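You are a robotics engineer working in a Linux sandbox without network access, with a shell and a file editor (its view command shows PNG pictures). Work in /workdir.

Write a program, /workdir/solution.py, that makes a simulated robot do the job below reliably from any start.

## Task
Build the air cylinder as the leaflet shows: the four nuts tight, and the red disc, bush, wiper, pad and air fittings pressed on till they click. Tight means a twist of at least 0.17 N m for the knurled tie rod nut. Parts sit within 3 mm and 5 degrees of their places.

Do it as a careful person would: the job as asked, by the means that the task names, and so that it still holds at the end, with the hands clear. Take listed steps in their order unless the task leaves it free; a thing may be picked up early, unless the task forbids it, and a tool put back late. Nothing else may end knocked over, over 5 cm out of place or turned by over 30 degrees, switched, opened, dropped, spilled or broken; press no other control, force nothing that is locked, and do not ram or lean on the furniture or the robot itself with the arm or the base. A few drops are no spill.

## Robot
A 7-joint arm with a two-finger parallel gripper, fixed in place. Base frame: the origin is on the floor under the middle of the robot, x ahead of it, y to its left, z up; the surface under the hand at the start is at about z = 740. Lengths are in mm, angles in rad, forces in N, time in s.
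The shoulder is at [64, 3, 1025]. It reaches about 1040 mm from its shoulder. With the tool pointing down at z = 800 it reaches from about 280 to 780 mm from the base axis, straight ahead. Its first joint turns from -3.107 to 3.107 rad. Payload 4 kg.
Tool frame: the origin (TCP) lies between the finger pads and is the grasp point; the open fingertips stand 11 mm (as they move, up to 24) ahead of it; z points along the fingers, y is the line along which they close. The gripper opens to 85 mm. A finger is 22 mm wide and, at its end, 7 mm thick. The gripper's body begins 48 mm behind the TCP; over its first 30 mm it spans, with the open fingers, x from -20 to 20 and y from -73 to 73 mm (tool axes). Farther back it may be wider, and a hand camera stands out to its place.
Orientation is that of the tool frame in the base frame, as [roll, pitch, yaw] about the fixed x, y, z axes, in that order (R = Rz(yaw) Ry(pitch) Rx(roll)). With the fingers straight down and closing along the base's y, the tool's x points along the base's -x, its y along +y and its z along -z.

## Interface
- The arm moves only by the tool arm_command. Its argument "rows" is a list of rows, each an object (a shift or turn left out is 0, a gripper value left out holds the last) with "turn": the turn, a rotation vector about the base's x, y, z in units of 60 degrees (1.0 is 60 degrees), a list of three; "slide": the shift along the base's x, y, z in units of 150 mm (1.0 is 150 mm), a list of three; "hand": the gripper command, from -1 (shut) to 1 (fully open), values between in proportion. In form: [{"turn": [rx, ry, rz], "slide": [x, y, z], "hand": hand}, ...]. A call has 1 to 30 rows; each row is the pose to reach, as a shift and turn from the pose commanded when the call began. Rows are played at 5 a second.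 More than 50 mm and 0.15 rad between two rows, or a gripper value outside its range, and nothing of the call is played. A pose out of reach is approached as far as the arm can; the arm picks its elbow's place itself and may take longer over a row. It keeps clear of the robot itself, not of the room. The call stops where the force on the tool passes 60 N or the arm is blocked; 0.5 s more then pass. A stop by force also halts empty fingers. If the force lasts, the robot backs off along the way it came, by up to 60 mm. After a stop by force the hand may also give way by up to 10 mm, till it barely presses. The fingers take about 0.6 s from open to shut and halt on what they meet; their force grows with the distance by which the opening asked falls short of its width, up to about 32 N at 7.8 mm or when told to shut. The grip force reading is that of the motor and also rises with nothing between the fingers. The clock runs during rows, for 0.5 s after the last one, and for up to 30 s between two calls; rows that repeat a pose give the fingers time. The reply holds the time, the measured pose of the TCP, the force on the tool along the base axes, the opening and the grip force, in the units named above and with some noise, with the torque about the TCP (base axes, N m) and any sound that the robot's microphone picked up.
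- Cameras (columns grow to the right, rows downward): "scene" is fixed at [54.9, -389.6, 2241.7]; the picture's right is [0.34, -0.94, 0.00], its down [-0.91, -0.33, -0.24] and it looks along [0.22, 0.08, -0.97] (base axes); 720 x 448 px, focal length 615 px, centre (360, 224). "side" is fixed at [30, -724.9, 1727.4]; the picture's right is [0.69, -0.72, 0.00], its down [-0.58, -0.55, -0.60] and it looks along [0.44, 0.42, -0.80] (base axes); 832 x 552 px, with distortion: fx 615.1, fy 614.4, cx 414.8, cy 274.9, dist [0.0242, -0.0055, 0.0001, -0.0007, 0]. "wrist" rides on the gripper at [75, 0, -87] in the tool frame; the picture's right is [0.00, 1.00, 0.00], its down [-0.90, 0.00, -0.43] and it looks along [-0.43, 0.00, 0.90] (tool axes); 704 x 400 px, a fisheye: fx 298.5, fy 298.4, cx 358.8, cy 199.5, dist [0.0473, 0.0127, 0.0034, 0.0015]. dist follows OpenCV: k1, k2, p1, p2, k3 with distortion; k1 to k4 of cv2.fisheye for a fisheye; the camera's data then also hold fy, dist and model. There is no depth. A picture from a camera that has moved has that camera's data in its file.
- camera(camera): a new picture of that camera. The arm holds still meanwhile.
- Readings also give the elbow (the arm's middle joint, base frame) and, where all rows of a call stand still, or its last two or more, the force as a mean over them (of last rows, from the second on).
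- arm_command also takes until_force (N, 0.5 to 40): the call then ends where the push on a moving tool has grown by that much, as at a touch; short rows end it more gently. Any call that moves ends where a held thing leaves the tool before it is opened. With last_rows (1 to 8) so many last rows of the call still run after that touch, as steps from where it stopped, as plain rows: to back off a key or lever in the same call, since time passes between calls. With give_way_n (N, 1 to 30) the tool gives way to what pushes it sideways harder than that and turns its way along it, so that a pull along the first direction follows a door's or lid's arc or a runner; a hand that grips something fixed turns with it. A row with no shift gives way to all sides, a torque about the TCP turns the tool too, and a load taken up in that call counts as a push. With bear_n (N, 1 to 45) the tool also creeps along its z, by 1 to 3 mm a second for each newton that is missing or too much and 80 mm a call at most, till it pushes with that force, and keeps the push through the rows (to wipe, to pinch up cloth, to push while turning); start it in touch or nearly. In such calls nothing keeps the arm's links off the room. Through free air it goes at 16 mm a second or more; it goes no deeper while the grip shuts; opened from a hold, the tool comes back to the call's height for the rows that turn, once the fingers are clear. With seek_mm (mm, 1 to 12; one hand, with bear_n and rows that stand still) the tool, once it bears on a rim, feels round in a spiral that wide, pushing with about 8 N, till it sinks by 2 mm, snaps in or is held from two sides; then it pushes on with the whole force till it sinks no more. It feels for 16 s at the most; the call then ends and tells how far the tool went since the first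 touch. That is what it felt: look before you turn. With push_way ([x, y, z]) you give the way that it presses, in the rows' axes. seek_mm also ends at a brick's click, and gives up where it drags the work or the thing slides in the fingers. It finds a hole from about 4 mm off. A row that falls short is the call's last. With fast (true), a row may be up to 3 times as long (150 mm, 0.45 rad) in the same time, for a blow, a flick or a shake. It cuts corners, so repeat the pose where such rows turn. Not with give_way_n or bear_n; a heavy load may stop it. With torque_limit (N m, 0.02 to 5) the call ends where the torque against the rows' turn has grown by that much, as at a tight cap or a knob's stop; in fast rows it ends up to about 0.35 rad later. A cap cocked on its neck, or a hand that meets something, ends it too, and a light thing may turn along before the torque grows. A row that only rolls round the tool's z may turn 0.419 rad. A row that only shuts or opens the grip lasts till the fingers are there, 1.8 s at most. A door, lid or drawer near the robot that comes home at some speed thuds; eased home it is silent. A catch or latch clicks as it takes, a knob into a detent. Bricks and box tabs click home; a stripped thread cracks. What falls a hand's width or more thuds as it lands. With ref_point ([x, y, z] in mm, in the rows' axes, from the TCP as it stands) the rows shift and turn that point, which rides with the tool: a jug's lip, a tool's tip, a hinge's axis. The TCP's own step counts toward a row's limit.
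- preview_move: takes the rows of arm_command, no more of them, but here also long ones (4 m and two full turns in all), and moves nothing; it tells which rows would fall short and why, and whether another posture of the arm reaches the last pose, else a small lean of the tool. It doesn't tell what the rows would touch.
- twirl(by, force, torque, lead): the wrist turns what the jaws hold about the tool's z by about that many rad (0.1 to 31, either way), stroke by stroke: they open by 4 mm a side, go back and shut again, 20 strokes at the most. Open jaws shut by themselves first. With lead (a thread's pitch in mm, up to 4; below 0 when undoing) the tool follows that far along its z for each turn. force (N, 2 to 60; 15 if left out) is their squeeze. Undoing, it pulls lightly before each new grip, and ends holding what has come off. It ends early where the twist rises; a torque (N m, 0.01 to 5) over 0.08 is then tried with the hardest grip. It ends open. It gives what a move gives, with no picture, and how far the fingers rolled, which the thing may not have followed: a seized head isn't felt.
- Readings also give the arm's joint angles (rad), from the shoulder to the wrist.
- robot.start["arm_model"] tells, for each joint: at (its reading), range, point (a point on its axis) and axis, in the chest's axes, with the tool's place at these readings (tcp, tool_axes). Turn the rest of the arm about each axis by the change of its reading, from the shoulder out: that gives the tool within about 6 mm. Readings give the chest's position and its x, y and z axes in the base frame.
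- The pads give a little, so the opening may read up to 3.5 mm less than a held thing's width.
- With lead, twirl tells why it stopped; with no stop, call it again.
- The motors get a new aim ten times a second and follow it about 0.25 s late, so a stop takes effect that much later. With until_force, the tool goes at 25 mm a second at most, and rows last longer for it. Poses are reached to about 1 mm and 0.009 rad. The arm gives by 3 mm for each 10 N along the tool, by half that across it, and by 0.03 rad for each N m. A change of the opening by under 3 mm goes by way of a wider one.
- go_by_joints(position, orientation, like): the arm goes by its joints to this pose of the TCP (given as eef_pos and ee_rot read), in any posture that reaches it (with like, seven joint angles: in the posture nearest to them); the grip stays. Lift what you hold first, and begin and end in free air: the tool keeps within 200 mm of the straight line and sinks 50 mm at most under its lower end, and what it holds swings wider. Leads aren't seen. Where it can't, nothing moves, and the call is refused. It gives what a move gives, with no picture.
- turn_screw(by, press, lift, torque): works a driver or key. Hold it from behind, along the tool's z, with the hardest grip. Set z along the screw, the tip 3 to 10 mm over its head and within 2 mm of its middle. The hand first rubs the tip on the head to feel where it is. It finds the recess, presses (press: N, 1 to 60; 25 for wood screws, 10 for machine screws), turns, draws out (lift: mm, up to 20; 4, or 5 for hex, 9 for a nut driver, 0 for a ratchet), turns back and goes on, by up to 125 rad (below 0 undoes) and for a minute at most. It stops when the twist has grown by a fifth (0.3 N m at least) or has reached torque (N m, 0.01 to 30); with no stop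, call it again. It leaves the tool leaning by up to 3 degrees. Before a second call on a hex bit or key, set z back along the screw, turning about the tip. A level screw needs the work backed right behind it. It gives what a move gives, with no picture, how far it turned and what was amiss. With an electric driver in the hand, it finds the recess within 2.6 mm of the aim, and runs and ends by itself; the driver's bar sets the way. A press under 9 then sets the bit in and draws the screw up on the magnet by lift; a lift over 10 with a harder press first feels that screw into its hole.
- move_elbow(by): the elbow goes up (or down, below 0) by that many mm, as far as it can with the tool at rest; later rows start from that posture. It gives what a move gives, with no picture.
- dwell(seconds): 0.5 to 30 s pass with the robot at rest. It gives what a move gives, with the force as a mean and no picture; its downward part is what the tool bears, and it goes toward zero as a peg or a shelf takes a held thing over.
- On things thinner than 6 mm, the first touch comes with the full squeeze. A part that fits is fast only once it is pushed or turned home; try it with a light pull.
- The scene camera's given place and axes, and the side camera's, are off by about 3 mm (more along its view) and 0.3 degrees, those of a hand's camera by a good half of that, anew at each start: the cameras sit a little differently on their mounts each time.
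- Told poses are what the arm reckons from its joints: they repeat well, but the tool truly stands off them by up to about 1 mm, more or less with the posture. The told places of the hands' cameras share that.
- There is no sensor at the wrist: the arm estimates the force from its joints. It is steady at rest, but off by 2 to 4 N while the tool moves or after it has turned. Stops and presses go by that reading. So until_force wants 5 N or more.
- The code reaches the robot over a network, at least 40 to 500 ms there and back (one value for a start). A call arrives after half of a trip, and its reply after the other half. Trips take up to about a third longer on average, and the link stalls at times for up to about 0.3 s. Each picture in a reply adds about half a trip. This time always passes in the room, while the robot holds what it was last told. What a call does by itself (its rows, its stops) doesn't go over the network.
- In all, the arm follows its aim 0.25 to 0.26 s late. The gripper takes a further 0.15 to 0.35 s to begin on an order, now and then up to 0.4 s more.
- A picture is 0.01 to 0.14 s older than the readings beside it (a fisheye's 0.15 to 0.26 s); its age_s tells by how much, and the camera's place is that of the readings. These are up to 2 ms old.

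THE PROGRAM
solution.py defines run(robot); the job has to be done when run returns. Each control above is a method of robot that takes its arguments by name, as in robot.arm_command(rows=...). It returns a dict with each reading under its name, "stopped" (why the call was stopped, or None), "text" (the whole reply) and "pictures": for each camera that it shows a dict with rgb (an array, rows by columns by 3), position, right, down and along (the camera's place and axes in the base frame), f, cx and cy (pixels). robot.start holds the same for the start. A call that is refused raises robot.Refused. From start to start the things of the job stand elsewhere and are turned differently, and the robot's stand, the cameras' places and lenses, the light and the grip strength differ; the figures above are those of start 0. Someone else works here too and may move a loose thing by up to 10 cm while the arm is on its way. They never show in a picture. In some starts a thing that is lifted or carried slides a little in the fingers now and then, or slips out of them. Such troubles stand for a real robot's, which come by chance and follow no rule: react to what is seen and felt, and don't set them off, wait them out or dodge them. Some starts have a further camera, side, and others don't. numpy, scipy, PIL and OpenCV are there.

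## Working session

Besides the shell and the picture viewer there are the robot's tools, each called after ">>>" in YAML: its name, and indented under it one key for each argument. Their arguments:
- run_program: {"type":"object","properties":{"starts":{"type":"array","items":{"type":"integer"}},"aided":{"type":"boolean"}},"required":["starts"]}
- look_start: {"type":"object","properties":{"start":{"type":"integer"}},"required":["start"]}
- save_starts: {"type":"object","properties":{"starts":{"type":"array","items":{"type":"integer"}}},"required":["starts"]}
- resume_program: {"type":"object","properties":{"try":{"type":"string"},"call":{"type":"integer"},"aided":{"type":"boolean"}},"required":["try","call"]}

Start 0 reads:
time_s: 0.0
eef_pos: [459.2, 21.8, 1081.8]
ee_rot: [3.142, 0.0, -3.14]
contact_force: [0.0, 0.0, 0.0]
torque: [0.0, 0.0, 0.0]
opening: 85.0
grip_force: 0.1
joint angles: [2.258, -0.688, 1.454, 1.529, 0.686, 1.676, 2.391]
elbow: [234.9, -195.0, 1353.9]
chest position: [0.1, 0.1, 1024.8]
chest axes: [[1.0, 0.0004, 0.0], [-0.0004, 1.0, 0.0], [0.0, 0.0, 1.0]]
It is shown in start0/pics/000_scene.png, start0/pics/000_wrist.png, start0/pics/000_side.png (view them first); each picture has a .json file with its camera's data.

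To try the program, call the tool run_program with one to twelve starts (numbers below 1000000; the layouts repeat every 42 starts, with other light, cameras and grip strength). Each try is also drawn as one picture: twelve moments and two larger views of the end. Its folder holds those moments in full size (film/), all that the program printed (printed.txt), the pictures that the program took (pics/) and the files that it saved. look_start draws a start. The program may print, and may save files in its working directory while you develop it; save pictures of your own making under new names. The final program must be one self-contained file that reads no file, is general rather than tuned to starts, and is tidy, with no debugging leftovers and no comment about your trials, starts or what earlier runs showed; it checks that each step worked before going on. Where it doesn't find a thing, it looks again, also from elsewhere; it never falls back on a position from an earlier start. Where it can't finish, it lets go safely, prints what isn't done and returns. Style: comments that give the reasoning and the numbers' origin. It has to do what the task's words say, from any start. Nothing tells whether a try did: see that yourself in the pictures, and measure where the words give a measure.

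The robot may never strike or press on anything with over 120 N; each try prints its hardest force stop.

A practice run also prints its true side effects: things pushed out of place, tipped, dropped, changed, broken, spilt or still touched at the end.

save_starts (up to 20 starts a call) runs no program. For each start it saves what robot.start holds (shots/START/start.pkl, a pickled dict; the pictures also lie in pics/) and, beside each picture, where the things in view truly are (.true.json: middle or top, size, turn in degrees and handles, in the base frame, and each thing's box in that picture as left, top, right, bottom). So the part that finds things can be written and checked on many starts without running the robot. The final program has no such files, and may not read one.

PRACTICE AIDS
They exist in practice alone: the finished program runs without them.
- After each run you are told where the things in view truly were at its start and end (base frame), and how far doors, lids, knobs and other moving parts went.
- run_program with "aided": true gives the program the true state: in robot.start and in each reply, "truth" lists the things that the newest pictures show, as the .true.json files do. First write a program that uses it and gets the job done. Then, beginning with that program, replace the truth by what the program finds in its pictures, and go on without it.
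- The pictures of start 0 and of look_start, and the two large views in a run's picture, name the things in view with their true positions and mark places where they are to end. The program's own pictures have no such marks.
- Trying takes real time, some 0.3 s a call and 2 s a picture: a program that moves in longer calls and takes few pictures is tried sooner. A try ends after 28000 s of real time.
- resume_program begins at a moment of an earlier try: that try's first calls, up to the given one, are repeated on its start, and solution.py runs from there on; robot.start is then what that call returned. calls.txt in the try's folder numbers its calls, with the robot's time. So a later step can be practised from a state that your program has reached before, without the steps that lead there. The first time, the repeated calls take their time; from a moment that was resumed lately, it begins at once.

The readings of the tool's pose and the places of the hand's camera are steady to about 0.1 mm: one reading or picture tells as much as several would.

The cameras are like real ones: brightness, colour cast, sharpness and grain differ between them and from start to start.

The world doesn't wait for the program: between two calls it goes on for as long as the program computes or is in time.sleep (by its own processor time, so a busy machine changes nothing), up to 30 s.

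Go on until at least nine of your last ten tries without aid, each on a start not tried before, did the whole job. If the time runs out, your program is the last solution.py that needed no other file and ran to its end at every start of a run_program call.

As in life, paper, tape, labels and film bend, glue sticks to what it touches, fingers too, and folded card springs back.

```bash
cd /workdir; ls -laR . | head -50; cat start0/pics/*.json; nproc; free -g; python3 -c "import cv2, scipy, numpy; print(cv2.__version__, scipy.__version__, numpy.__version__)"
```

```text
.:
total 16
drwxr-xr-x  4 agent agent 4096 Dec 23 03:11 .
drwxr-xr-x 22 root  root  4096 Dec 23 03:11 ..
drwxr-xr-x  2 agent agent 4096 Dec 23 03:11 pics
drwxr-xr-x  3 agent agent 4096 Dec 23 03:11 start0

./pics:
total 8
drwxr-xr-x 2 agent agent 4096 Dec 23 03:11 .
drwxr-xr-x 4 agent agent 4096 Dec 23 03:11 ..

./start0:
total 12
drwxr-xr-x 3 agent agent 4096 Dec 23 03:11 .
drwxr-xr-x 4 agent agent 4096 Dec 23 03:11 ..
drwxr-xr-x 2 agent agent 4096 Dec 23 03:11 pics

./start0/pics:
total 1448
drwxr-xr-x 2 agent agent   4096 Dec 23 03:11 .
drwxr-xr-x 3 agent agent   4096 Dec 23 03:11 ..
-rw-r--r-- 1 agent agent    193 Jan  1  1970 000_scene.json
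-rw-r--r-- 1 agent agent 413137 Jan  1  1970 000_scene.png
-rw-r--r-- 1 agent agent    274 Jan  1  1970 000_side.json
-rw-r--r-- 1 agent agent 660447 Jan  1  1970 000_side.png
-rw-r--r-- 1 agent agent    265 Jan  1  1970 000_wrist.json
-rw-r--r-- 1 agent agent 381041 Jan  1  1970 000_wrist.png
{"position": [54.9, -389.6, 2241.7], "right": [0.3411, -0.94, 0.0], "down": [-0.9132, -0.3313, -0.2372], "along": [0.223, 0.0809, -0.9715], "f": 615.4, "cx": 360.0, "cy": 224.0, "age_s": 0.121}{"position": [30.0, -724.9, 1727.4], "right": [0.6925, -0.7215, 0.0], "down": [-0.5751, -0.552, -0.6038], "along": [0.4356, 0.4181, -0.7972], "f": 615.1, "cx": 414.8, "cy": 274.9, "fy": 614.4, "dist": [0.0242, -0.0055, 0.0001, -0.0007, 0], "model": "radial", "age_s": 0.079}{"position": [385.3, 21.3, 1169.3], "right": [-0.0013, 1.0, 0.0019], "down": [0.9024, 0.0004, 0.431], "along": [0.431, 0.0023, -0.9024], "f": 298.5, "cx": 358.8, "cy": 199.5, "fy": 298.4, "dist": [0.0473, 0.0127, 0.0034, 0.0015], "model": "fisheye", "age_s": 0.194}2
               total        used        free      shared  buff/cache   available
Mem:               3           0           3           0           0           3
Swap:              0           0           0
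4.12.0 1.16.1 2.3.5
```

View /workdir/start0/pics/000_scene.png

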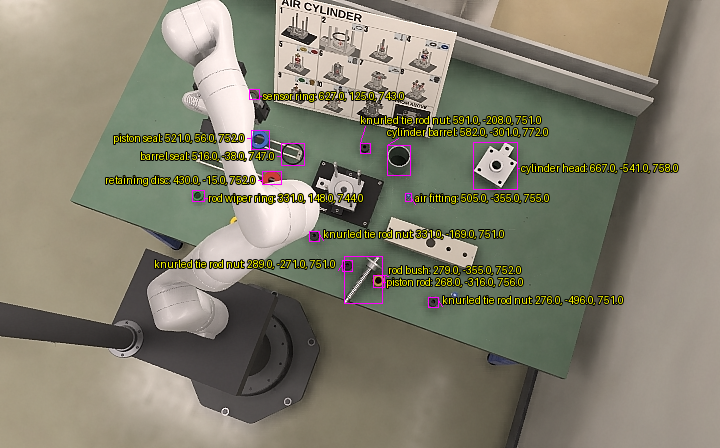

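View /workdir/start0/pics/000_wrist.png

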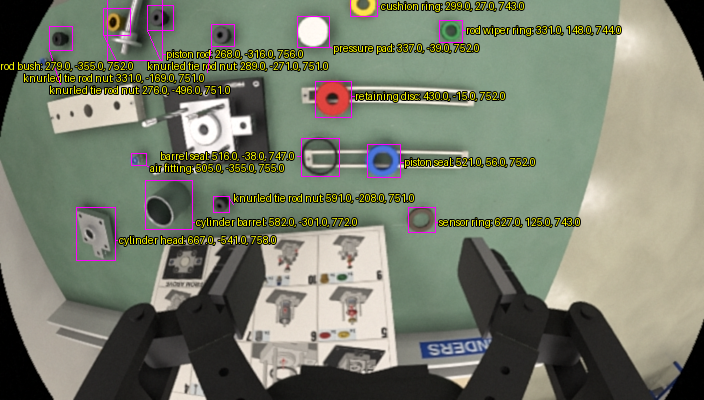

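View /workdir/start0/pics/000_side.png

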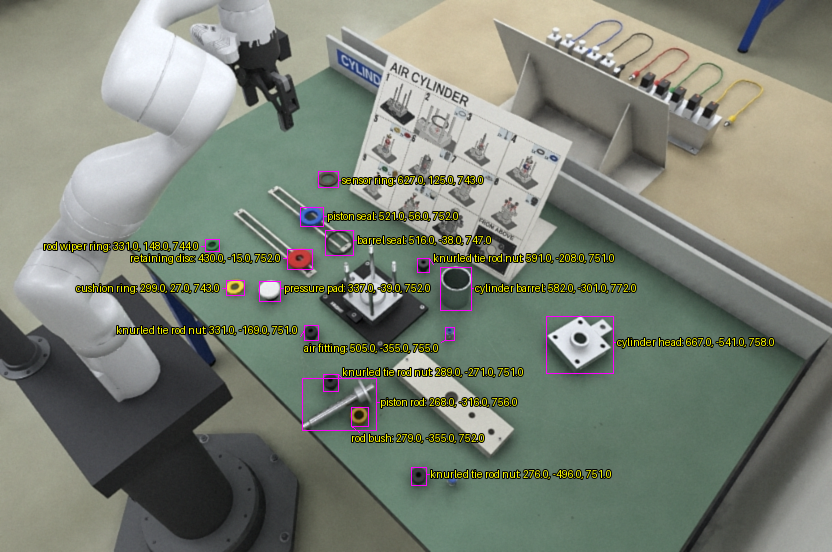

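>>> save_starts:
  starts: [0,1,2,3,4,5,6,7,8,9,10,11,12,13,14,15,16,17,18,19]

```text
shots/0: start.pkl, pics/000_scene.true.json, pics/000_wrist.true.json, pics/000_side.true.json
shots/1: start.pkl, pics/000_scene.true.json, pics/000_wrist.true.json, pics/000_side.true.json
shots/2: start.pkl, pics/000_scene.true.json, pics/000_wrist.true.json, pics/000_side.true.json
shots/3: start.pkl, pics/000_scene.true.json, pics/000_wrist.true.json, pics/000_side.true.json
shots/4: start.pkl, pics/000_scene.true.json, pics/000_wrist.true.json, pics/000_side.true.json
shots/5: start.pkl, pics/000_scene.true.json, pics/000_wrist.true.json, pics/000_side.true.json
shots/6: start.pkl, pics/000_scene.true.json, pics/000_wrist.true.json, pics/000_side.true.json
shots/7: start.pkl, pics/000_scene.true.json, pics/000_wrist.true.json, pics/000_side.true.json
shots/8: start.pkl, pics/000_scene.true.json, pics/000_wrist.true.json, pics/000_side.true.json
shots/9: start.pkl, pics/000_scene.true.json, pics/000_wrist.true.json, pics/000_side.true.json
shots/10: start.pkl, pics/000_scene.true.json, pics/000_wrist.true.json, pics/000_side.true.json
shots/11: start.pkl, pics/000_scene.true.json, pics/000_wrist.true.json, pics/000_side.true.json
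shots/12: start.pkl, pics/000_scene.true.json, pics/000_wrist.true.json, pics/000_side.true.json
shots/13: start.pkl, pics/000_scene.true.json, pics/000_wrist.true.json, pics/000_side.true.json
shots/14: start.pkl, pics/000_scene.true.json, pics/000_wrist.true.json, pics/000_side.true.json
shots/15: start.pkl, pics/000_scene.true.json, pics/000_wrist.true.json, pics/000_side.true.json
shots/16: start.pkl, pics/000_scene.true.json, pics/000_wrist.true.json, pics/000_side.true.json
shots/17: start.pkl, pics/000_scene.true.json, pics/000_wrist.true.json, pics/000_side.true.json
shots/18: start.pkl, pics/000_scene.true.json, pics/000_wrist.true.json, pics/000_side.true.json
shots/19: start.pkl, pics/000_scene.true.json, pics/000_wrist.true.json, pics/000_side.true.json
```

```bash
cd /workdir; ls shots/0 shots/0/pics; cat shots/0/pics/000_side.true.json; python3 -c "
import pickle
d=pickle.load(open('shots/0/start.pkl','rb'))
for k,v in d.items():
    if k=='pictures':
        for c,p in v.items(): print(c,{a:(b if a!='rgb' else b.shape) for a,b in p.items()})
    else: print(k,v)
"
```

```text
shots/0:
pics
start.pkl

shots/0/pics:
000_scene.json
000_scene.png
000_scene.true.json
000_side.json
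000_side.png
000_side.true.json
000_wrist.json
000_wrist.png
000_wrist.true.json
{"time_s": 0.0, "things": [{"name": "barrel seal", "centre": [516.0, -38.0, 747.0], "size": [58.0, 58.0, 4.0], "yaw": -99.0, "tilt": 11, "foot_top_z": [738.0, 757.0], "box": [325, 230, 353, 255]}, {"name": "piston rod", "centre": [268.0, -316.0, 756.0], "size": [49.0, 49.0, 137.0], "yaw": 75.0, "tilt": 99, "foot_top_z": [717.0, 795.0], "box": [302, 378, 376, 430]}, {"name": "piston seal", "centre": [521.0, 56.0, 752.0], "size": [49.0, 49.0, 8.0], "yaw": -94.0, "tilt": 0, "foot_top_z": [748.0, 756.0], "box": [300, 207, 323, 226]}, {"name": "sensor ring", "centre": [627.0, 125.0, 743.0], "size": [46.0, 46.0, 6.0], "yaw": -98.0, "tilt": 0, "foot_top_z": [740.0, 746.0], "box": [318, 171, 338, 187]}, {"name": "cushion ring", "centre": [299.0, 27.0, 743.0], "size": [34.0, 34.0, 6.0], "yaw": -77.0, "tilt": 0, "foot_top_z": [740.0, 746.0], "box": [226, 280, 244, 295]}, {"name": "cylinder barrel", "centre": [582.0, -301.0, 772.0], "size": [56.0, 56.0, 64.0], "yaw": 68.0, "tilt": 0, "foot_top_z": [740.0, 804.0], "box": [440, 267, 471, 310]}, {"name": "cylinder head", "centre": [667.0, -541.0, 758.0], "size": [110.0, 80.0, 36.0], "yaw": -14.0, "tilt": 0, "foot_top_z": [740.0, 776.0], "box": [546, 316, 613, 373]}, {"name": "retaining disc", "centre": [430.0, -15.0, 752.0], "size": [49.0, 49.0, 8.0], "yaw": -93.0, "tilt": 0, "foot_top_z": [748.0, 756.0], "box": [287, 249, 312, 269]}, {"name": "knurled tie rod nut", "centre": [289.0, -271.0, 751.0], "size": [24.0, 24.0, 23.0], "yaw": 58.0, "tilt": 0, "foot_top_z": [740.0, 763.0], "box": [323, 374, 338, 391]}, {"name": "knurled tie rod nut", "centre": [591.0, -208.0, 751.0], "size": [24.0, 24.0, 23.0], "yaw": -5.0, "tilt": 0, "foot_top_z": [740.0, 763.0],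 "box": [417, 258, 429, 272]}, {"name": "knurled tie rod nut", "centre": [331.0, -169.0, 751.0], "size": [24.0, 24.0, 23.0], "yaw": 103.0, "tilt": 0, "foot_top_z": [740.0, 763.0], "box": [304, 325, 318, 340]}, {"name": "knurled tie rod nut", "centre": [276.0, -496.0, 751.0], "size": [24.0, 24.0, 23.0], "yaw": -140.0, "tilt": 0, "foot_top_z": [740.0, 763.0], "box": [411, 467, 426, 485]}, {"name": "rod bush", "centre": [279.0, -355.0, 752.0], "size": [28.0, 28.0, 24.0], "yaw": -71.0, "tilt": 0, "foot_top_z": [740.0, 764.0], "box": [351, 407, 368, 426]}, {"name": "rod wiper ring", "centre": [331.0, 148.0, 744.0], "size": [28.0, 28.0, 8.0], "yaw": -101.0, "tilt": 0, "foot_top_z": [740.0, 748.0], "box": [205, 239, 219, 251]}, {"name": "pressure pad", "centre": [337.0, -39.0, 752.0], "size": [40.0, 40.0, 24.0], "yaw": -15.0, "tilt": 0, "foot_top_z": [740.0, 764.0], "box": [259, 281, 280, 301]}, {"name": "air fitting", "centre": [505.0, -355.0, 755.0], "size": [15.0, 17.0, 29.0], "yaw": -68.0, "tilt": 0, "foot_top_z": [740.0, 769.0], "box": [445, 327, 454, 340]}]}stopped None
text time_s: 0.0
eef_pos: [459.2, 21.8, 1081.8]
ee_rot: [3.142, 0.0, -3.14]
contact_force: [0.0, 0.0, 0.0]
torque: [0.0, 0.0, 0.0]
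opening: 85.0
grip_force: 0.1
joint angles: [2.258, -0.688, 1.454, 1.529, 0.686, 1.676, 2.391]
elbow: [234.9, -195.0, 1353.9]
chest position: [0.1, 0.1, 1024.8]
chest axes: [[1.0, 0.0004, 0.0], [-0.0004, 1.0, 0.0], [0.0, 0.0, 1.0]]
time_s 0.0
eef_pos [459.2, 21.8, 1081.8]
ee_rot [3.142, 0.0, -3.14]
contact_force [0.0, 0.0, 0.0]
torque [0.0, 0.0, 0.0]
opening 85.0
grip_force 0.1
joint angles [2.258, -0.688, 1.454, 1.529, 0.686, 1.676, 2.391]
elbow [234.9, -195.0, 1353.9]
chest position [0.1, 0.1, 1024.8]
chest axes [[1.0, 0.0004, 0.0], [-0.0004, 1.0, 0.0], [0.0, 0.0, 1.0]]
scene {'position': array([  54.9, -389.6, 2241.7]), 'right': array([ 0.3411, -0.94  ,  0.    ]), 'down': array([-0.9132, -0.3313, -0.2372]), 'along': array([ 0.223 ,  0.0809, -0.9715]), 'f': 615.4, 'cx': 360.0, 'cy': 224.0, 'age_s': 0.121, 'rgb': (448, 720, 3)}
wrist {'position': array([ 385.3,   21.3, 1169.3]), 'right': array([-0.0013,  1.    ,  0.0019]), 'down': array([9.024e-01, 4.000e-04, 4.310e-01]), 'along': array([ 0.431 ,  0.0023, -0.9024]), 'f': 298.5, 'cx': 358.8, 'cy': 199.5, 'fy': 298.4, 'dist': array([0.0473, 0.0127, 0.0034, 0.0015]), 'model': 'fisheye', 'age_s': 0.194, 'rgb': (400, 704, 3)}
side {'position': array([  30. , -724.9, 1727.4]), 'right': array([ 0.6925, -0.7215,  0.    ]), 'down': array([-0.5751, -0.552 , -0.6038]), 'along': array([ 0.4356,  0.4181, -0.7972]), 'f': 615.1, 'cx': 414.8, 'cy': 274.9, 'fy': 614.4, 'dist': array([ 0.0242, -0.0055,  0.0001, -0.0007,  0.    ]), 'model': 'radial', 'age_s': 0.079, 'rgb': (552, 832, 3)}
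arm_model {'at': [2.25828, -0.68696, 1.45421, 1.52943, 0.68591, 1.67604, 2.39075], 'range': [[-3.05433, 3.05433], [-2.19911, 2.19911], [-3.05433, 3.05433], [0.03491, 2.53073], [-3.05433, 3.05433], [-2.04204, 2.04204], [-3.05433, 3.05433]], 'point': [[60.0, 0.0, -128.4], [64.2, 3.4, 0.0], [153.7, -95.6, 162.7], [234.7, -195.4, 329.4], [382.5, -50.6, 355.4], [459.3, 21.4, 366.6], [459.3, 21.6, 199.1]], 'axis': [[0.0, 0.0, 1.0], [-0.7729, -0.6346, 0.0], [-0.4024, 0.4901, -0.7732], [-0.5773, 0.5197, 0.6298], [-0.7266, -0.6789, -0.1057], [-0.6828, 0.7306, 0.0], [-0.0005, -0.0005, 1.0]], 'slides': [False, False, False, False, False, False, False], 'tcp': [459.3, 21.7, 57.1], 'tool_axes': [[-1.0, -0.0007, -0.0005], [-0.0007, 1.0, 0.0005], [0.0005, 0.0005, -1.0]]}
```

```bash
cd /workdir; python3 -c "
import pickle,json,glob
import numpy as np
from PIL import Image
ims=[]
for s in range(20):
    d=pickle.load(open(f'shots/{s}/start.pkl','rb'))
    print(s,d['eef_pos'],d['ee_rot'],d['chest position'],[(c,p['rgb'].shape[:2],p['f'],p.get('model'),np.round(p['position']).tolist()) for c,p in d['pictures'].items()])
    if s<12: ims.append(Image.fromarray(d['pictures']['scene']['rgb']).resize((660,410)))
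W=Image.new('RGB',(660*3,410*4))
for i,m in enumerate(ims): W.paste(m,(i%3*660,i//3*410))
W.save('/tmp/a.png')
"
```

```text
0 [459.2, 21.8, 1081.8] [3.142, 0.0, -3.14] [0.1, 0.1, 1024.8] [('scene', (448, 720), 615.4, None, [55.0, -390.0, 2242.0]), ('wrist', (400, 704), 298.5, 'fisheye', [385.0, 21.0, 1169.0]), ('side', (552, 832), 615.1, 'radial', [30.0, -725.0, 1727.0])]
1 [465.5, 183.9, 1062.7] [3.141, 0.002, -3.141] [0.0, 0.0, 1024.9] [('scene', (448, 720), 489.1, None, [61.0, 339.0, 1843.0]), ('wrist', (400, 704), 298.5, 'fisheye', [392.0, 184.0, 1150.0]), ('side', (552, 832), 735.4, 'radial', [-571.0, 353.0, 1826.0])]
2 [142.2, 348.3, 1137.8] [-3.142, 0.0, -3.142] [0.1, 0.0, 1024.9] [('scene', (448, 720), 539.0, None, [387.0, 23.0, 1884.0]), ('wrist', (400, 704), 298.5, 'fisheye', [67.0, 347.0, 1225.0]), ('side', (552, 832), 735.4, 'radial', [7.0, 760.0, 1987.0])]
3 [235.3, -293.5, 1128.0] [3.142, 0.0, -3.14] [-0.0, 0.0, 1024.9] [('scene', (448, 720), 476.1, None, [237.0, -339.0, 1860.0]), ('wrist', (400, 704), 298.5, 'fisheye', [162.0, -293.0, 1216.0]), ('side', (552, 832), 614.5, 'radial', [71.0, 535.0, 1526.0])]
4 [255.1, 276.5, 1130.2] [3.142, 0.0, 3.14] [0.1, 0.1, 1024.9] [('scene', (448, 720), 601.0, None, [342.0, -151.0, 2196.0]), ('wrist', (400, 704), 298.5, 'fisheye', [179.0, 276.0, 1218.0]), ('side', (552, 832), 705.7, 'radial', [380.0, -425.0, 1604.0])]
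5 [331.9, -318.6, 1084.3] [3.141, 0.0, 3.141] [-0.1, 0.1, 1025.0] [('scene', (448, 720), 615.4, None, [153.0, 78.0, 1923.0]), ('wrist', (400, 704), 298.5, 'fisheye', [256.0, -317.0, 1172.0]), ('side', (552, 832), 672.7, 'radial', [-213.0, 592.0, 1527.0])]
6 [425.1, 175.2, 1074.7] [-3.141, 0.002, 3.142] [-0.1, 0.1, 1024.8] [('scene', (448, 720), 517.2, None, [314.0, 136.0, 1878.0]), ('wrist', (400, 704), 298.5, 'fisheye', [351.0, 176.0, 1162.0]), ('side', (552, 832), 735.4, 'radial', [-611.0, 633.0, 1659.0])]
7 [392.3, 182.0, 1103.9] [3.142, 0.002, 3.14] [-0.1, 0.2, 1024.7] [('scene', (448, 720), 515.0, None, [552.0, 265.0, 1906.0]), ('wrist', (400, 704), 298.5, 'fisheye', [317.0, 181.0, 1191.0]), ('side', (552, 832), 600.3, 'radial', [614.0, -520.0, 1641.0])]
8 [450.8, 91.2, 1097.9] [-3.141, 0.0, 3.142] [0.1, -0.0, 1024.8] [('scene', (448, 720), 580.0, None, [320.0, 157.0, 1858.0]), ('wrist', (400, 704), 298.5, 'fisheye', [377.0, 90.0, 1185.0]), ('side', (552, 832), 578.7, 'radial', [-296.0, 408.0, 1468.0])]
9 [304.1, 222.3, 1126.1] [3.142, 0.002, 3.14] [-0.0, 0.1, 1024.7] [('scene', (448, 720), 470.4, None, [569.0, -141.0, 1803.0]), ('wrist', (400, 704), 298.5, 'fisheye', [228.0, 222.0, 1214.0]), ('side', (552, 832), 660.4, 'radial', [-209.0, 469.0, 1459.0])]
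10 [274.4, -368.3, 1095.0] [-3.141, -0.002, 3.141] [-0.0, 0.2, 1024.6] [('scene', (448, 720), 583.5, None, [200.0, 92.0, 1808.0]), ('wrist', (400, 704), 298.5, 'fisheye', [200.0, -370.0, 1182.0]), ('side', (552, 832), 735.4, 'radial', [45.0, 755.0, 1719.0])]
11 [416.5, -195.2, 1080.8] [-3.141, -0.002, 3.14] [0.1, 0.1, 1024.7] [('scene', (448, 720), 615.4, None, [-280.0, -352.0, 2165.0]), ('wrist', (400, 704), 298.5, 'fisheye', [341.0, -194.0, 1168.0]), ('side', (552, 832), 713.8, 'radial', [274.0, 405.0, 1572.0])]
12 [448.5, -8.7, 1061.5] [-3.141, 0.002, 3.141] [0.1, -0.0, 1024.8] [('scene', (448, 720), 410.0, None, [430.0, -407.0, 1898.0]), ('wrist', (400, 704), 298.5, 'fisheye', [374.0, -9.0, 1149.0]), ('side', (552, 832), 735.4, 'radial', [-127.0, 581.0, 1846.0])]
13 [360.4, -106.3, 1144.9] [3.141, 0.002, -3.142] [0.1, 0.1, 1024.9] [('scene', (448, 720), 615.4, None, [150.0, 169.0, 1885.0]), ('wrist', (400, 704), 298.5, 'fisheye', [284.0, -106.0, 1232.0]), ('side', (552, 832), 699.2, 'radial', [-385.0, 362.0, 1432.0])]
14 [456.1, 155.0, 1041.9] [-3.14, 0.002, -3.142] [0.1, -0.0, 1024.9] [('scene', (448, 720), 547.4, None, [97.0, 364.0, 1830.0]), ('wrist', (400, 704), 298.5, 'fisheye', [381.0, 154.0, 1130.0]), ('side', (552, 832), 735.4, 'radial', [-539.0, 706.0, 1733.0])]
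15 [389.6, 177.4, 1078.8] [-3.142, 0.0, -3.138] [-0.0, 0.2, 1024.7] [('scene', (448, 720), 615.4, None, [174.0, -166.0, 1780.0]), ('wrist', (400, 704), 298.5, 'fisheye', [313.0, 178.0, 1167.0]), ('side', (552, 832), 584.3, 'radial', [763.0, 452.0, 1610.0])]
16 [458.8, 26.4, 1071.8] [-3.14, 0.0, 3.14] [-0.0, -0.0, 1024.8] [('scene', (448, 720), 448.5, None, [143.0, -416.0, 1841.0]), ('wrist', (400, 704), 298.5, 'fisheye', [384.0, 26.0, 1160.0]), ('side', (552, 832), 735.4, 'radial', [-98.0, 825.0, 1715.0])]
17 [372.8, -269.3, 1127.4] [3.141, 0.0, -3.141] [-0.0, 0.1, 1024.7] [('scene', (448, 720), 512.7, None, [579.0, 54.0, 1912.0]), ('wrist', (400, 704), 298.5, 'fisheye', [300.0, -268.0, 1215.0]), ('side', (552, 832), 735.4, 'radial', [-8.0, 541.0, 2028.0])]
18 [388.0, 281.9, 1111.4] [3.141, 0.0, 3.141] [-0.1, -0.0, 1024.9] [('scene', (448, 720), 577.5, None, [174.0, -56.0, 1802.0]), ('wrist', (400, 704), 298.5, 'fisheye', [314.0, 280.0, 1199.0]), ('side', (552, 832), 523.5, 'radial', [319.0, -662.0, 1591.0])]
19 [261.5, -338.2, 1048.0] [-3.142, 0.0, 3.142] [-0.0, -0.0, 1024.8] [('scene', (448, 720), 615.4, None, [198.0, -27.0, 1895.0]), ('wrist', (400, 704), 298.5, 'fisheye', [186.0, -340.0, 1136.0]), ('side', (552, 832), 705.2, 'radial', [61.0, 578.0, 1499.0])]
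```

View /tmp/a.png

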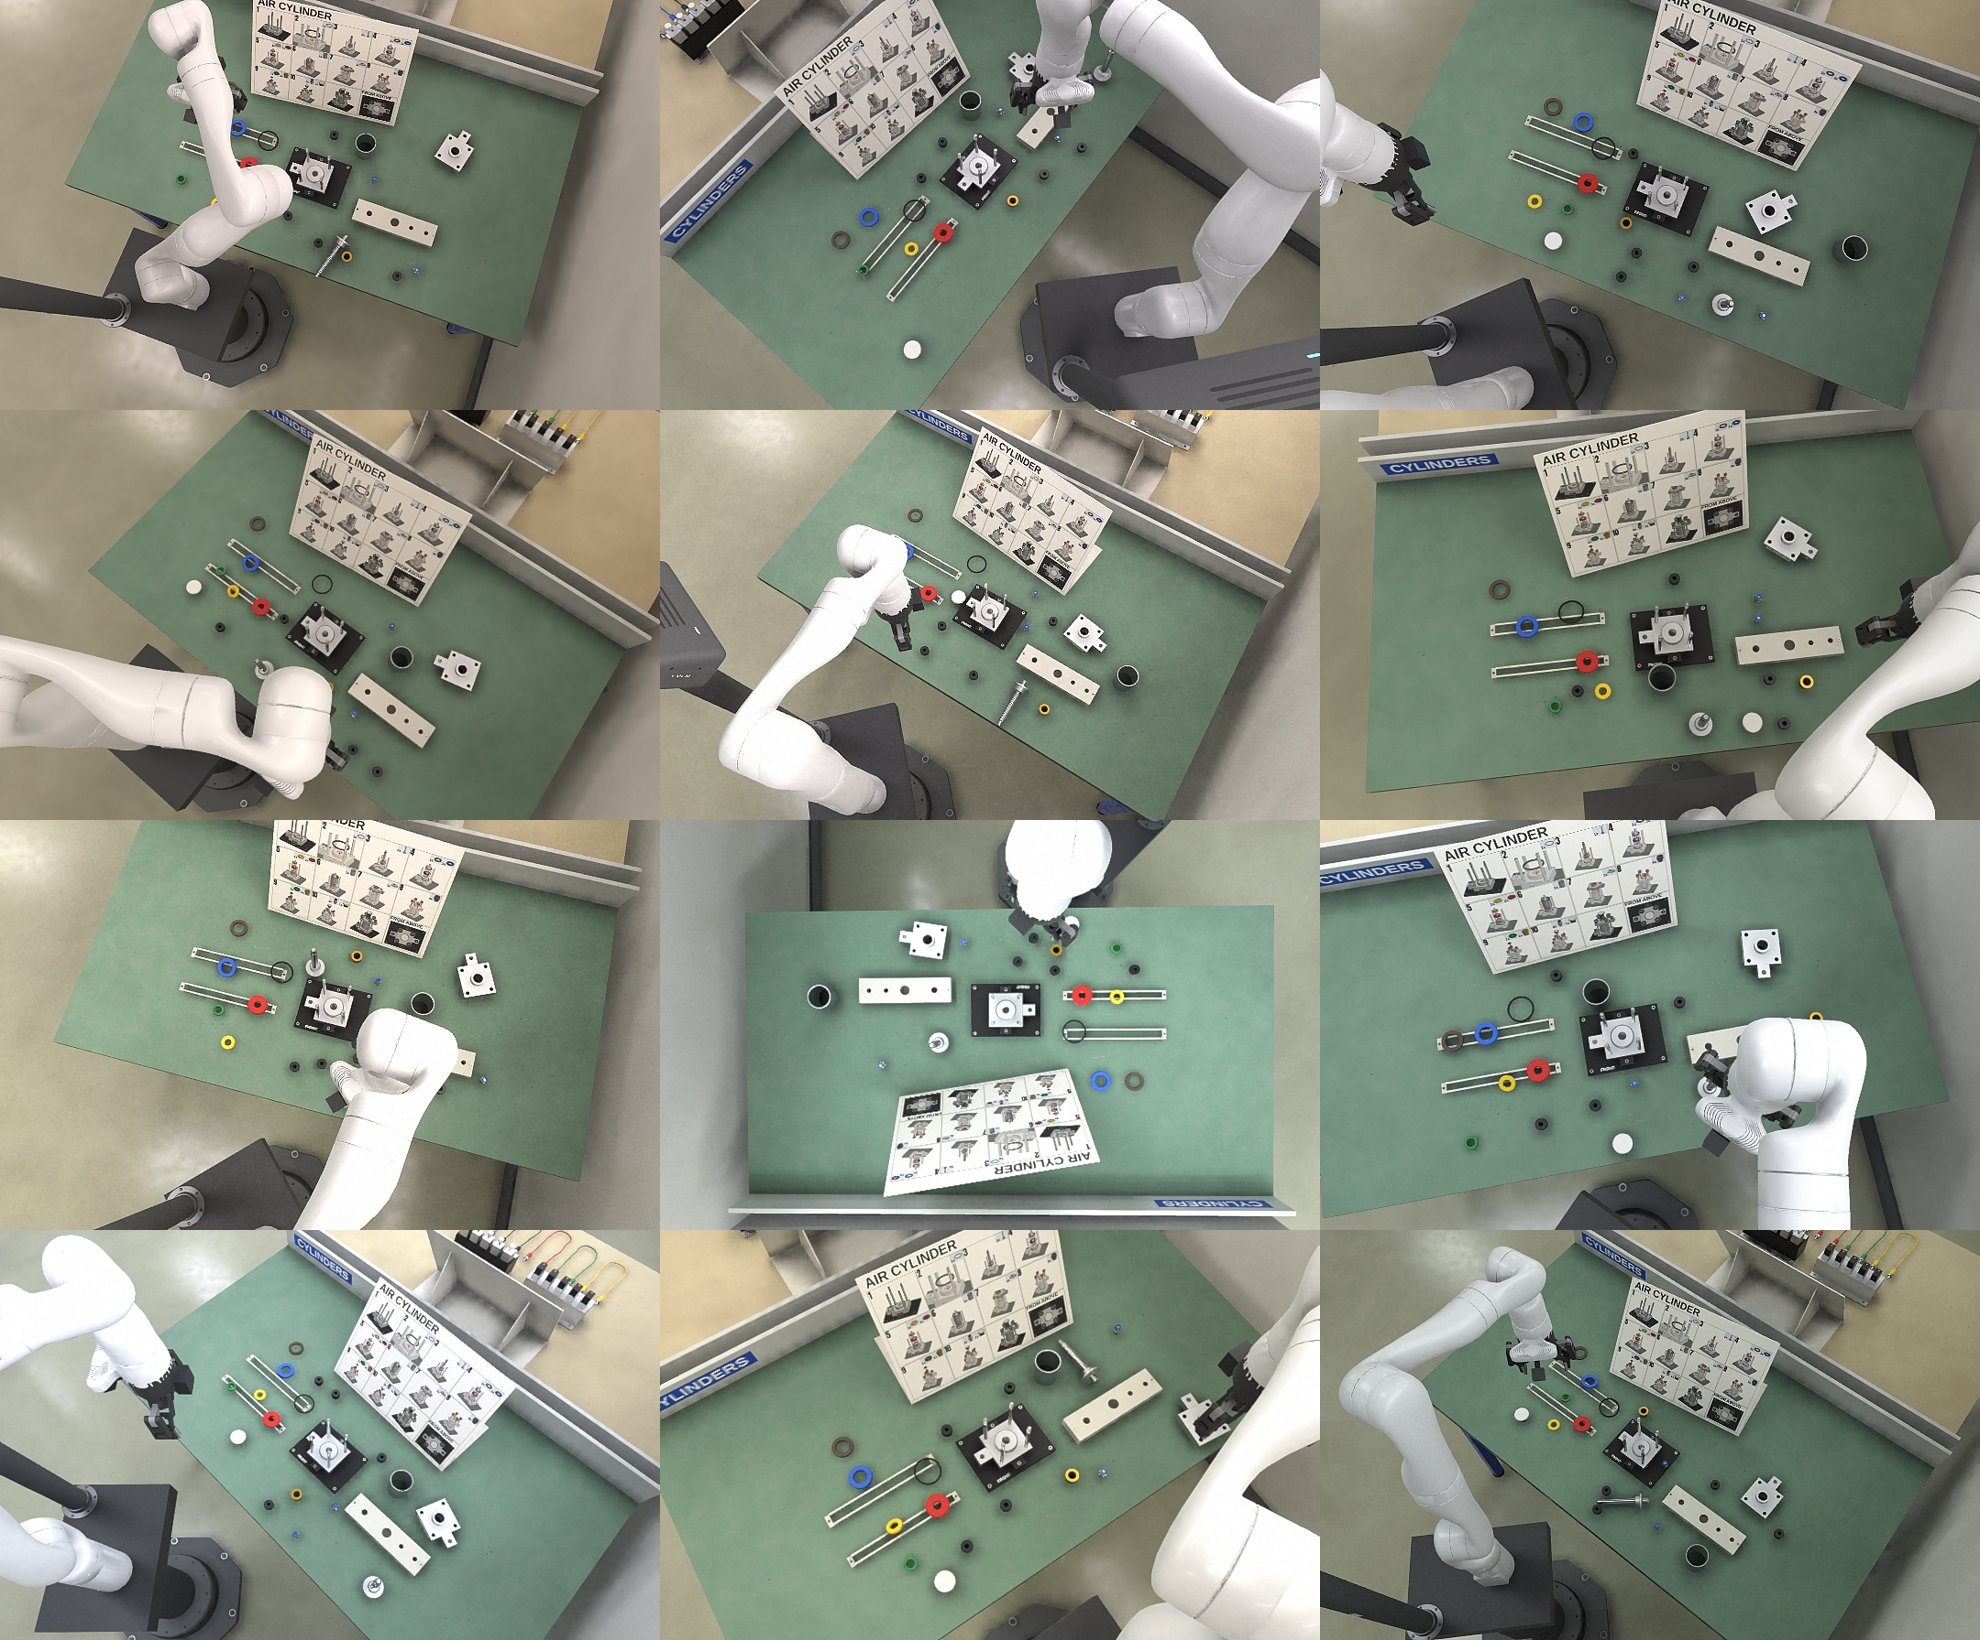

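>>> save_starts:
  starts: [20,21,22,23,24,25,26,27,28,29,30,31]

```text
shots/20: start.pkl, pics/000_scene.true.json, pics/000_wrist.true.json, pics/000_side.true.json
shots/21: start.pkl, pics/000_scene.true.json, pics/000_wrist.true.json, pics/000_side.true.json
shots/22: start.pkl, pics/000_scene.true.json, pics/000_wrist.true.json, pics/000_side.true.json
shots/23: start.pkl, pics/000_scene.true.json, pics/000_wrist.true.json, pics/000_side.true.json
shots/24: start.pkl, pics/000_scene.true.json, pics/000_wrist.true.json, pics/000_side.true.json
shots/25: start.pkl, pics/000_scene.true.json, pics/000_wrist.true.json, pics/000_side.true.json
shots/26: start.pkl, pics/000_scene.true.json, pics/000_wrist.true.json, pics/000_side.true.json
shots/27: start.pkl, pics/000_scene.true.json, pics/000_wrist.true.json, pics/000_side.true.json
shots/28: start.pkl, pics/000_scene.true.json, pics/000_wrist.true.json, pics/000_side.true.json
shots/29: start.pkl, pics/000_scene.true.json, pics/000_wrist.true.json, pics/000_side.true.json
shots/30: start.pkl, pics/000_scene.true.json, pics/000_wrist.true.json, pics/000_side.true.json
shots/31: start.pkl, pics/000_scene.true.json, pics/000_wrist.true.json, pics/000_side.true.json
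```

```bash
cd /workdir; cat > /tmp/t.py <<'E'
import pickle,json,glob
import numpy as np
from collections import defaultdict
A=defaultdict(list)
for s in range(32):
    th={}
    for f in glob.glob(f'shots/{s}/pics/*.true.json'):
        for t in json.load(open(f))['things']:
            th[(t['name'],tuple(t.get('centre',t.get('top'))))]=t
    for t in th.values(): A[t['name']].append((s,t))
for n,l in A.items():
    c=np.array([t['centre'] for s,t in l])
    print(n,len(l),set(tuple(t['size']) for s,t in l),'x',c[:,0].min(),c[:,0].max(),'y',c[:,1].min(),c[:,1].max(),'r',np.hypot(c[:,0],c[:,1]).min().round(),np.hypot(c[:,0],c[:,1]).max().round())
    from collections import Counter
    print('    ',sorted(Counter((t['centre'][2],t['tilt']) for s,t in l).items()))
    ks=set(k for s,t in l for k in t); 
print(ks)
print([(s,t['tilt']) for s,t in A['piston rod']])
E
python3 /tmp/t.py
```

```text
barrel seal 32 {(58.0, 58.0, 4.0)} x 366.0 639.0 y -321.0 599.0 r 517.0 734.0
     [((742.0, 0), 7), ((746.0, 9), 8), ((747.0, 10), 1), ((747.0, 11), 2), ((748.0, 12), 2), ((748.0, 13), 3), ((749.0, 7), 1), ((749.0, 14), 1), ((750.0, 0), 7)]
piston rod 32 {(49.0, 49.0, 137.0)} x 190.0 708.0 y -497.0 512.0 r 269.0 788.0
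     [((756.0, 99), 4), ((808.0, 0), 28)]
piston seal 32 {(49.0, 49.0, 8.0)} x 270.0 665.0 y -272.0 683.0 r 523.0 764.0
     [((744.0, 0), 14), ((749.0, 11), 1), ((749.0, 13), 1), ((750.0, 15), 1), ((750.0, 16), 5), ((751.0, 17), 2), ((751.0, 18), 1), ((752.0, 0), 6), ((752.0, 19), 1)]
sensor ring 32 {(46.0, 46.0, 6.0)} x 258.0 698.0 y -249.0 770.0 r 603.0 834.0
     [((743.0, 0), 28), ((747.0, 12), 1), ((748.0, 14), 1), ((751.0, 0), 2)]
cushion ring 32 {(34.0, 34.0, 6.0)} x 176.0 488.0 y -162.0 546.0 r 300.0 610.0
     [((743.0, 0), 25), ((750.0, 26), 2), ((750.0, 28), 2), ((751.0, 0), 3)]
cylinder barrel 32 {(56.0, 56.0, 64.0)} x 16.0 865.0 y -499.0 582.0 r 357.0 865.0
     [((772.0, 0), 32)]
cylinder head 32 {(110.0, 80.0, 36.0)} x 164.0 844.0 y -704.0 296.0 r 475.0 867.0
     [((758.0, 0), 32)]
retaining disc 32 {(49.0, 49.0, 8.0)} x 311.0 477.0 y -241.0 502.0 r 424.0 591.0
     [((752.0, 0), 32)]
knurled tie rod nut 128 {(24.0, 24.0, 23.0)} x 56.0 815.0 y -718.0 613.0 r 309.0 890.0
     [((751.0, 0), 127), ((752.0, 3), 1)]
rod bush 32 {(28.0, 28.0, 24.0)} x 279.0 756.0 y -467.0 485.0 r 318.0 795.0
     [((752.0, 0), 32)]
rod wiper ring 32 {(28.0, 28.0, 8.0)} x 115.0 532.0 y -199.0 640.0 r 363.0 679.0
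     [((744.0, 0), 27), ((749.0, 25), 1), ((752.0, 0), 3), ((752.0, 1), 1)]
pressure pad 32 {(40.0, 40.0, 24.0)} x 45.0 524.0 y -289.0 723.0 r 294.0 745.0
     [((752.0, 0), 32)]
air fitting 32 {(15.0, 17.0, 29.0)} x 275.0 847.0 y -561.0 402.0 r 350.0 857.0
     [((747.0, 90), 1), ((755.0, 0), 30), ((765.0, 0), 1)]
{'name', 'centre', 'foot_top_z', 'size', 'tilt', 'box', 'yaw'}
[(0, 99), (1, 0), (2, 0), (3, 0), (4, 99), (5, 0), (6, 0), (7, 0), (8, 0), (9, 0), (10, 99), (11, 99), (12, 0), (13, 0), (14, 0), (15, 0), (16, 0), (17, 0), (18, 0), (19, 0), (20, 0), (21, 0), (22, 0), (23, 0), (24, 0), (25, 0), (26, 0), (27, 0), (28, 0), (29, 0), (30, 0), (31, 0)]
```

```bash
mkdir -p /workdir/dev; cd /workdir/dev; cat > base0.py <<'E'
import numpy as np, cv2, pickle
from scipy.spatial.transform import Rotation as Rot

def unit(v):
    v=np.asarray(v,float); return v/np.linalg.norm(v)
def Rz(a): return Rot.from_rotvec([0,0,a]).as_matrix()
def Rv(v): return Rot.from_rotvec(v).as_matrix()
DOWN=np.diag([-1.,1,-1])
def down(yaw=0): return Rz(yaw)@DOWN
class Cam:
    def __init__(s,p):
        s.rgb=p.get('rgb'); s.pos=np.array(p['position'],float)
        M=np.array([p['right'],p['down'],p['along']],float)
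        u,_,vt=np.linalg.svd(M); s.R=u@vt
        s.f=np.array([p['f'],p.get('fy',p['f'])]); s.c=np.array([p['cx'],p['cy']])
        s.model=p.get('model'); s.dist=np.array(p.get('dist',[0]*5),float)
    def project(s,P):
        q=(np.asarray(P,float)-s.pos)@s.R.T
        if s.model=='fisheye':
            r=np.hypot(q[...,0],q[...,1])+1e-12; t=np.arctan2(r,q[...,2]); t2=t*t; k=s.dist
            d=t*(1+t2*(k[0]+t2*(k[1]+t2*(k[2]+t2*k[3]))))
            return q[...,:2]*(d/r)[...,None]*s.f+s.c
        x=q[...,0]/q[...,2]; y=q[...,1]/q[...,2]; r2=x*x+y*y; k=s.dist
        g=1+r2*(k[0]+r2*(k[1]+r2*k[4]))
        return np.stack([x*g+2*k[2]*x*y+k[3]*(r2+2*x*x),y*g+k[2]*(r2+2*y*y)+2*k[3]*x*y],-1)*s.f+s.c
    def ray(s,uv):
        n=(np.asarray(uv,float)-s.c)/s.f
        if s.model=='fisheye':
            d=np.linalg.norm(n,axis=-1)+1e-12; t=d.copy(); k=s.dist
            for _ in range(20):
                t2=t*t; t=d/(1+t2*(k[0]+t2*(k[1]+t2*(k[2]+t2*k[3]))))
            q=np.concatenate([n*(np.sin(t)/d)[...,None],np.cos(t)[...,None]],-1)
        else:
            m=n.copy(); k=s.dist
            for _ in range(8):
                r2=(m*m).sum(-1,keepdims=True); m=n/(1+r2*(k[0]+r2*k[1]))
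            q=np.concatenate([m,np.ones(m.shape[:-1]+(1,))],-1); q/=np.linalg.norm(q,axis=-1,keepdims=True)
        return q@s.R
    def hit(s,uv,z):
        d=s.ray(uv); return s.pos+d*((z-s.pos[2])/d[...,2])[...,None]
def tri(cams,uvs):
    A=np.zeros((3,3));b=np.zeros(3)
    for c,uv in zip(cams,uvs):
        d=c.ray(uv); M=np.eye(3)-np.outer(d,d); A+=M; b+=M@c.pos
    return np.linalg.solve(A,b)
CAM_P=np.array([75.,0,-87]); CAM_A=unit([-0.43,0,0.9])
class Arm:
    def __init__(s,robot):
        s.robot=robot; s.last=robot.start; s.sync(); s.hand=1.0
    def sync(s):
        s.p=np.array(s.last['eef_pos'],float); s.R=Rot.from_euler('xyz',s.last['ee_rot']).as_matrix()
    def move(s,p=None,R=None,hand=None,step=45,rstep=0.14,hold=0,quiet=False,**kw):
        p=s.p if p is None else np.array(p,float); R=s.R if R is None else R
        while True:
            d=p-s.p; w=Rot.from_matrix(R@s.R.T).as_rotvec()
            n=max(1,int(np.ceil(max(np.linalg.norm(d)/step,np.linalg.norm(w)/rstep))))
            m=min(n,30-hold)
            rows=[dict(slide=(d*(i+1)/n/150).tolist(),turn=(w*(i+1)/n/(np.pi/3)).tolist()) for i in range(m)]
            if hand is not None:
                for r in rows: r['hand']=float(np.clip(hand/42.5-1,-1,1))
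            if m==n: rows+= [rows[-1]]*hold
            s.last=r=s.robot.arm_command(rows=rows,**kw)
            s.p=s.p+d*m/n; s.R=Rv(w*m/n)@s.R
            if not quiet: print('move',np.round(s.p,1),kw,'->',r['eef_pos'],r['ee_rot'],'F',r['contact_force'],'T',r['torque'],'o',r['opening'],r['grip_force'],r['stopped'],r['time_s'],extra(r))
            if r['stopped'] or kw: s.sync(); return r
            if m==n: return r
    def look(s,name='wrist'):
        r=s.robot.camera(camera=name); return Cam(r['pictures'][name])
    def view(s,target,dist,R):
        "camera's axis through target"
        cp=np.array(target,float)-R@CAM_A*dist
        s.move(cp-R@CAM_P,R,hold=1); return s.look()
STD=('time_s','eef_pos','ee_rot','contact_force','torque','opening','grip_force','joint angles','elbow','chest')
def extra(r): return [l for l in r['text'].split('\n') if not l.startswith(STD)]
E
python3 -c "
from base0 import *
d=pickle.load(open('../shots/0/start.pkl','rb'))
a=Cam(d['pictures']['scene']);b=Cam(d['pictures']['side']);w=Cam(d['pictures']['wrist'])
print(tri([a,b],[(457,31),(573,141)]))
print(b.hit((349,190),740),b.hit((515,281),740),a.hit((438,137),740), a.hit((276,103),740))
print(tri([a,b,w],[(343,189),(372,293),(203,131)]))
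print(tri([a,b,w],[(431,242),(452,398),(89,111)]))
"
```

```text
[ 834.55505625 -339.40641447 1000.8720557 ]
[640.03318161  65.58530754 740.        ] [ 697.10828543 -362.0174673   740.        ] [ 687.83567648 -375.8306676   740.        ] [632.93802896  55.90660911 740.        ]
[ 461.64958568 -198.501657    779.35923959]
[ 413.57279165 -445.59598434  754.43073182]
```

```bash
cd /workdir/dev; cat > e1.py <<'E'
def run(robot):
    a=Arm(robot)
    print(robot.start.get('truth'))
    BL=np.array([635,60,740.]);BR=np.array([692,-370,740.]);TR=np.array([834,-345,1000.])
    u=BR-BL; v=TR-BR
    for fv,tilt,order in ((0.72,0.6,1),(0.44,0.5,-1),(0.16,0.25,1)):
        for fu in (0.13,0.38,0.62,0.87)[::order]:
            R=Rz(0.13)@Rv([0,-tilt,0])@DOWN
            a.view(BL+u*fu+v*(fv+0.08),170,R)
    a.move([450,-100,1000],DOWN)
    a.look('scene'); a.look('side')
E
cat base0.py e1.py > ../solution.py
```

```text
(no output)
```

>>> run_program:
  starts: [0]
  aided: true

```text
start 0: the program ran to its end; ended at 21 s after 27 calls; force stops 0; side effects: none; picture: runs/003_start0/film.png
truly, at the start (base frame, mm): barrel seal middle [516.0, -38.0, 747.0], turned -99.0 degrees; piston rod middle [268.0, -316.0, 756.0], turned 75.0 degrees; piston seal middle [521.0, 56.0, 752.0], turned -94.0 degrees; sensor ring middle [627.0, 125.0, 743.0], turned -98.0 degrees; cushion ring middle [299.0, 27.0, 743.0], turned -77.0 degrees; cylinder barrel middle [582.0, -301.0, 772.0], turned 68.0 degrees; cylinder head middle [667.0, -541.0, 758.0], turned -14.0 degrees; retaining disc middle [430.0, -15.0, 752.0], turned -93.0 degrees; knurled tie rod nut middle [289.0, -271.0, 751.0], turned 58.0 degrees; knurled tie rod nut middle [591.0, -208.0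, 751.0], turned -5.0 degrees; knurled tie rod nut middle [331.0, -169.0, 751.0], turned 103.0 degrees; knurled tie rod nut middle [276.0, -496.0, 751.0], turned -140.0 degrees; rod bush middle [279.0, -355.0, 752.0], turned -71.0 degrees; rod wiper ring middle [331.0, 148.0, 744.0], turned -101.0 degrees; pressure pad middle [337.0, -39.0, 752.0], turned -15.0 degrees; air fitting middle [505.0, -355.0, 755.0], turned -68.0 degrees
truly, at the end (base frame, mm): barrel seal middle [516.0, -38.0, 747.0], turned -99.0 degrees; piston rod middle [268.0, -316.0, 756.0], turned 75.0 degrees; piston seal middle [521.0, 56.0, 752.0], turned -94.0 degrees; sensor ring middle [627.0, 125.0, 743.0], turned -98.0 degrees; cushion ring middle [299.0, 27.0, 743.0], turned -77.0 degrees; cylinder barrel middle [582.0, -301.0, 772.0], turned 68.0 degrees; cylinder head middle [667.0, -541.0, 758.0], turned -14.0 degrees; retaining disc middle [430.0, -15.0, 752.0], turned -93.0 degrees; knurled tie rod nut middle [289.0, -271.0, 751.0], turned 58.0 degrees; knurled tie rod nut middle [591.0, -208.0, 751.0], turned -5.0 degrees; knurled tie rod nut middle [331.0, -169.0, 751.0], turned 103.0 degrees; knurled tie rod nut middle [276.0, -496.0, 751.0], turned -140.0 degrees; rod bush middle [279.0, -355.0, 752.0], turned -71.0 degrees; rod wiper ring middle [331.0, 148.0, 744.0], turned -101.0 degrees; pressure pad middle [337.0, -39.0, 752.0], turned -15.0 degrees; air fitting middle [505.0, -355.0, 755.0], turned -68.0 degrees
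[3.14, 0.599, -3.015] F [0.9, -0.1, 0.4] T [-0.08, 0.32, -0.08] o 85.0 0.1 None 3.6 ["joints allow a turn about the tool's z of: [6.283, -0.349]"]
move [ 748.2 -191.3 1003.8] {} -> [748.6, -191.5, 1003.7] [3.138, 0.6, -3.014] F [2.8, -0.7, 0.6] T [0.02, 0.46, 0.0] o 85.0 0.0 None 5.1 ["joints allow a turn about the tool's z of: [6.283, 0.0]"]
move [ 762.4 -298.8 1003.8] {} -> [754.7, -249.8, 1003.5] [-3.142, 0.604, -3.02] F [3.8, -1.7, 0.7] T [0.08, 0.69, 0.24] o 85.0 0.0 None 6.6 ['out of reach, approached as far as the arm can: row 2 (row 2: joint 7 at its end (1 is at the shoulder); short by 13.0 mm and 0.017 rad)', "joints allow a turn about the tool's z of: [6.109, 0.0]"]
move [ 728.4 -305.   934.3] {} -> [720.3, -256.0, 933.5] [-3.136, 0.51, -3.023] F [2.6, -0.1, 0.2] T [-0.06, 0.41, 0.09] o 85.0 0.0 None 7.9 ["joints allow a turn about the tool's z of: [6.109, 0.0]"]
move [ 714.1 -197.5  934.3] {} -> [706.1, -148.4, 933.6] [-3.134, 0.51, -3.023] F [3.0, 1.0, -0.2] T [-0.29, 0.35, -0.22] o 85.0 0.1 None 9.3 ["joints allow a turn about the tool's z of: [5.934, -0.349]"]
move [700.4 -94.3 934.3] {} -> [692.0, -45.5, 934.4] [-3.134, 0.51, -3.023] F [2.1, 1.4, -1.0] T [-0.23, 0.24, -0.2] o 85.0 0.0 None 10.7 ["joints allow a turn about the tool's z of: [5.585, -0.524]"]
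move [686.2  13.2 934.3] {} -> [678.5, 62.2, 934.0] [-3.138, 0.508, -3.02] F [2.5, 0.4, 0.3] T [-0.2, 0.38, -0.12] o 85.0 0.1 None 12.2 ["joints allow a turn about the tool's z of: [5.411, -0.873]"]
move [661.8   8.2 867.2] {} -> [654.0, 57.7, 866.9] [-3.138, 0.255, -3.02] F [1.4, -0.6, -0.3] T [0.0, 0.37, 0.04] o 85.0 0.2 None 13.4 ["joints allow a turn about the tool's z of: [5.411, -0.698]"]
move [676.1 -99.3 867.2] {} -> [668.4, -50.8, 867.3] [-3.14, 0.257, -3.02] F [1.1, -0.1, -1.4] T [0.01, 0.18, -0.14] o 85.0 0.1 None 15.0 ["joints allow a turn about the tool's z of: [5.585, -0.524]"]
move [ 689.8 -202.5  867.2] {} -> [681.7, -154.1, 867.0] [-3.14, 0.257, -3.02] F [1.3, -0.3, -1.2] T [0.0, 0.35, -0.03] o 85.0 0.0 None 16.6 ["joints allow a turn about the tool's z of: [5.76, -0.175]"]
move [ 704.  -310.   867.2] {} -> [694.9, -261.0, 867.0] [-3.133, 0.256, -3.023] F [0.6, 0.0, -1.1] T [0.01, 0.24, -0.02] o 85.0 0.0 None 18.2 ["joints allow a turn about the tool's z of: [6.109, 0.0]"]
move [ 450. -100. 1000.] {} -> [442.4, -52.3, 999.8] [-3.128, 0.014, 3.129] F [0.9, -0.5, -0.3] T [0.11, 0.18, -0.06] o 85.0 0.1 None 20.5 ["joints allow a turn about the tool's z of: [6.283, -1.047]"]
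```

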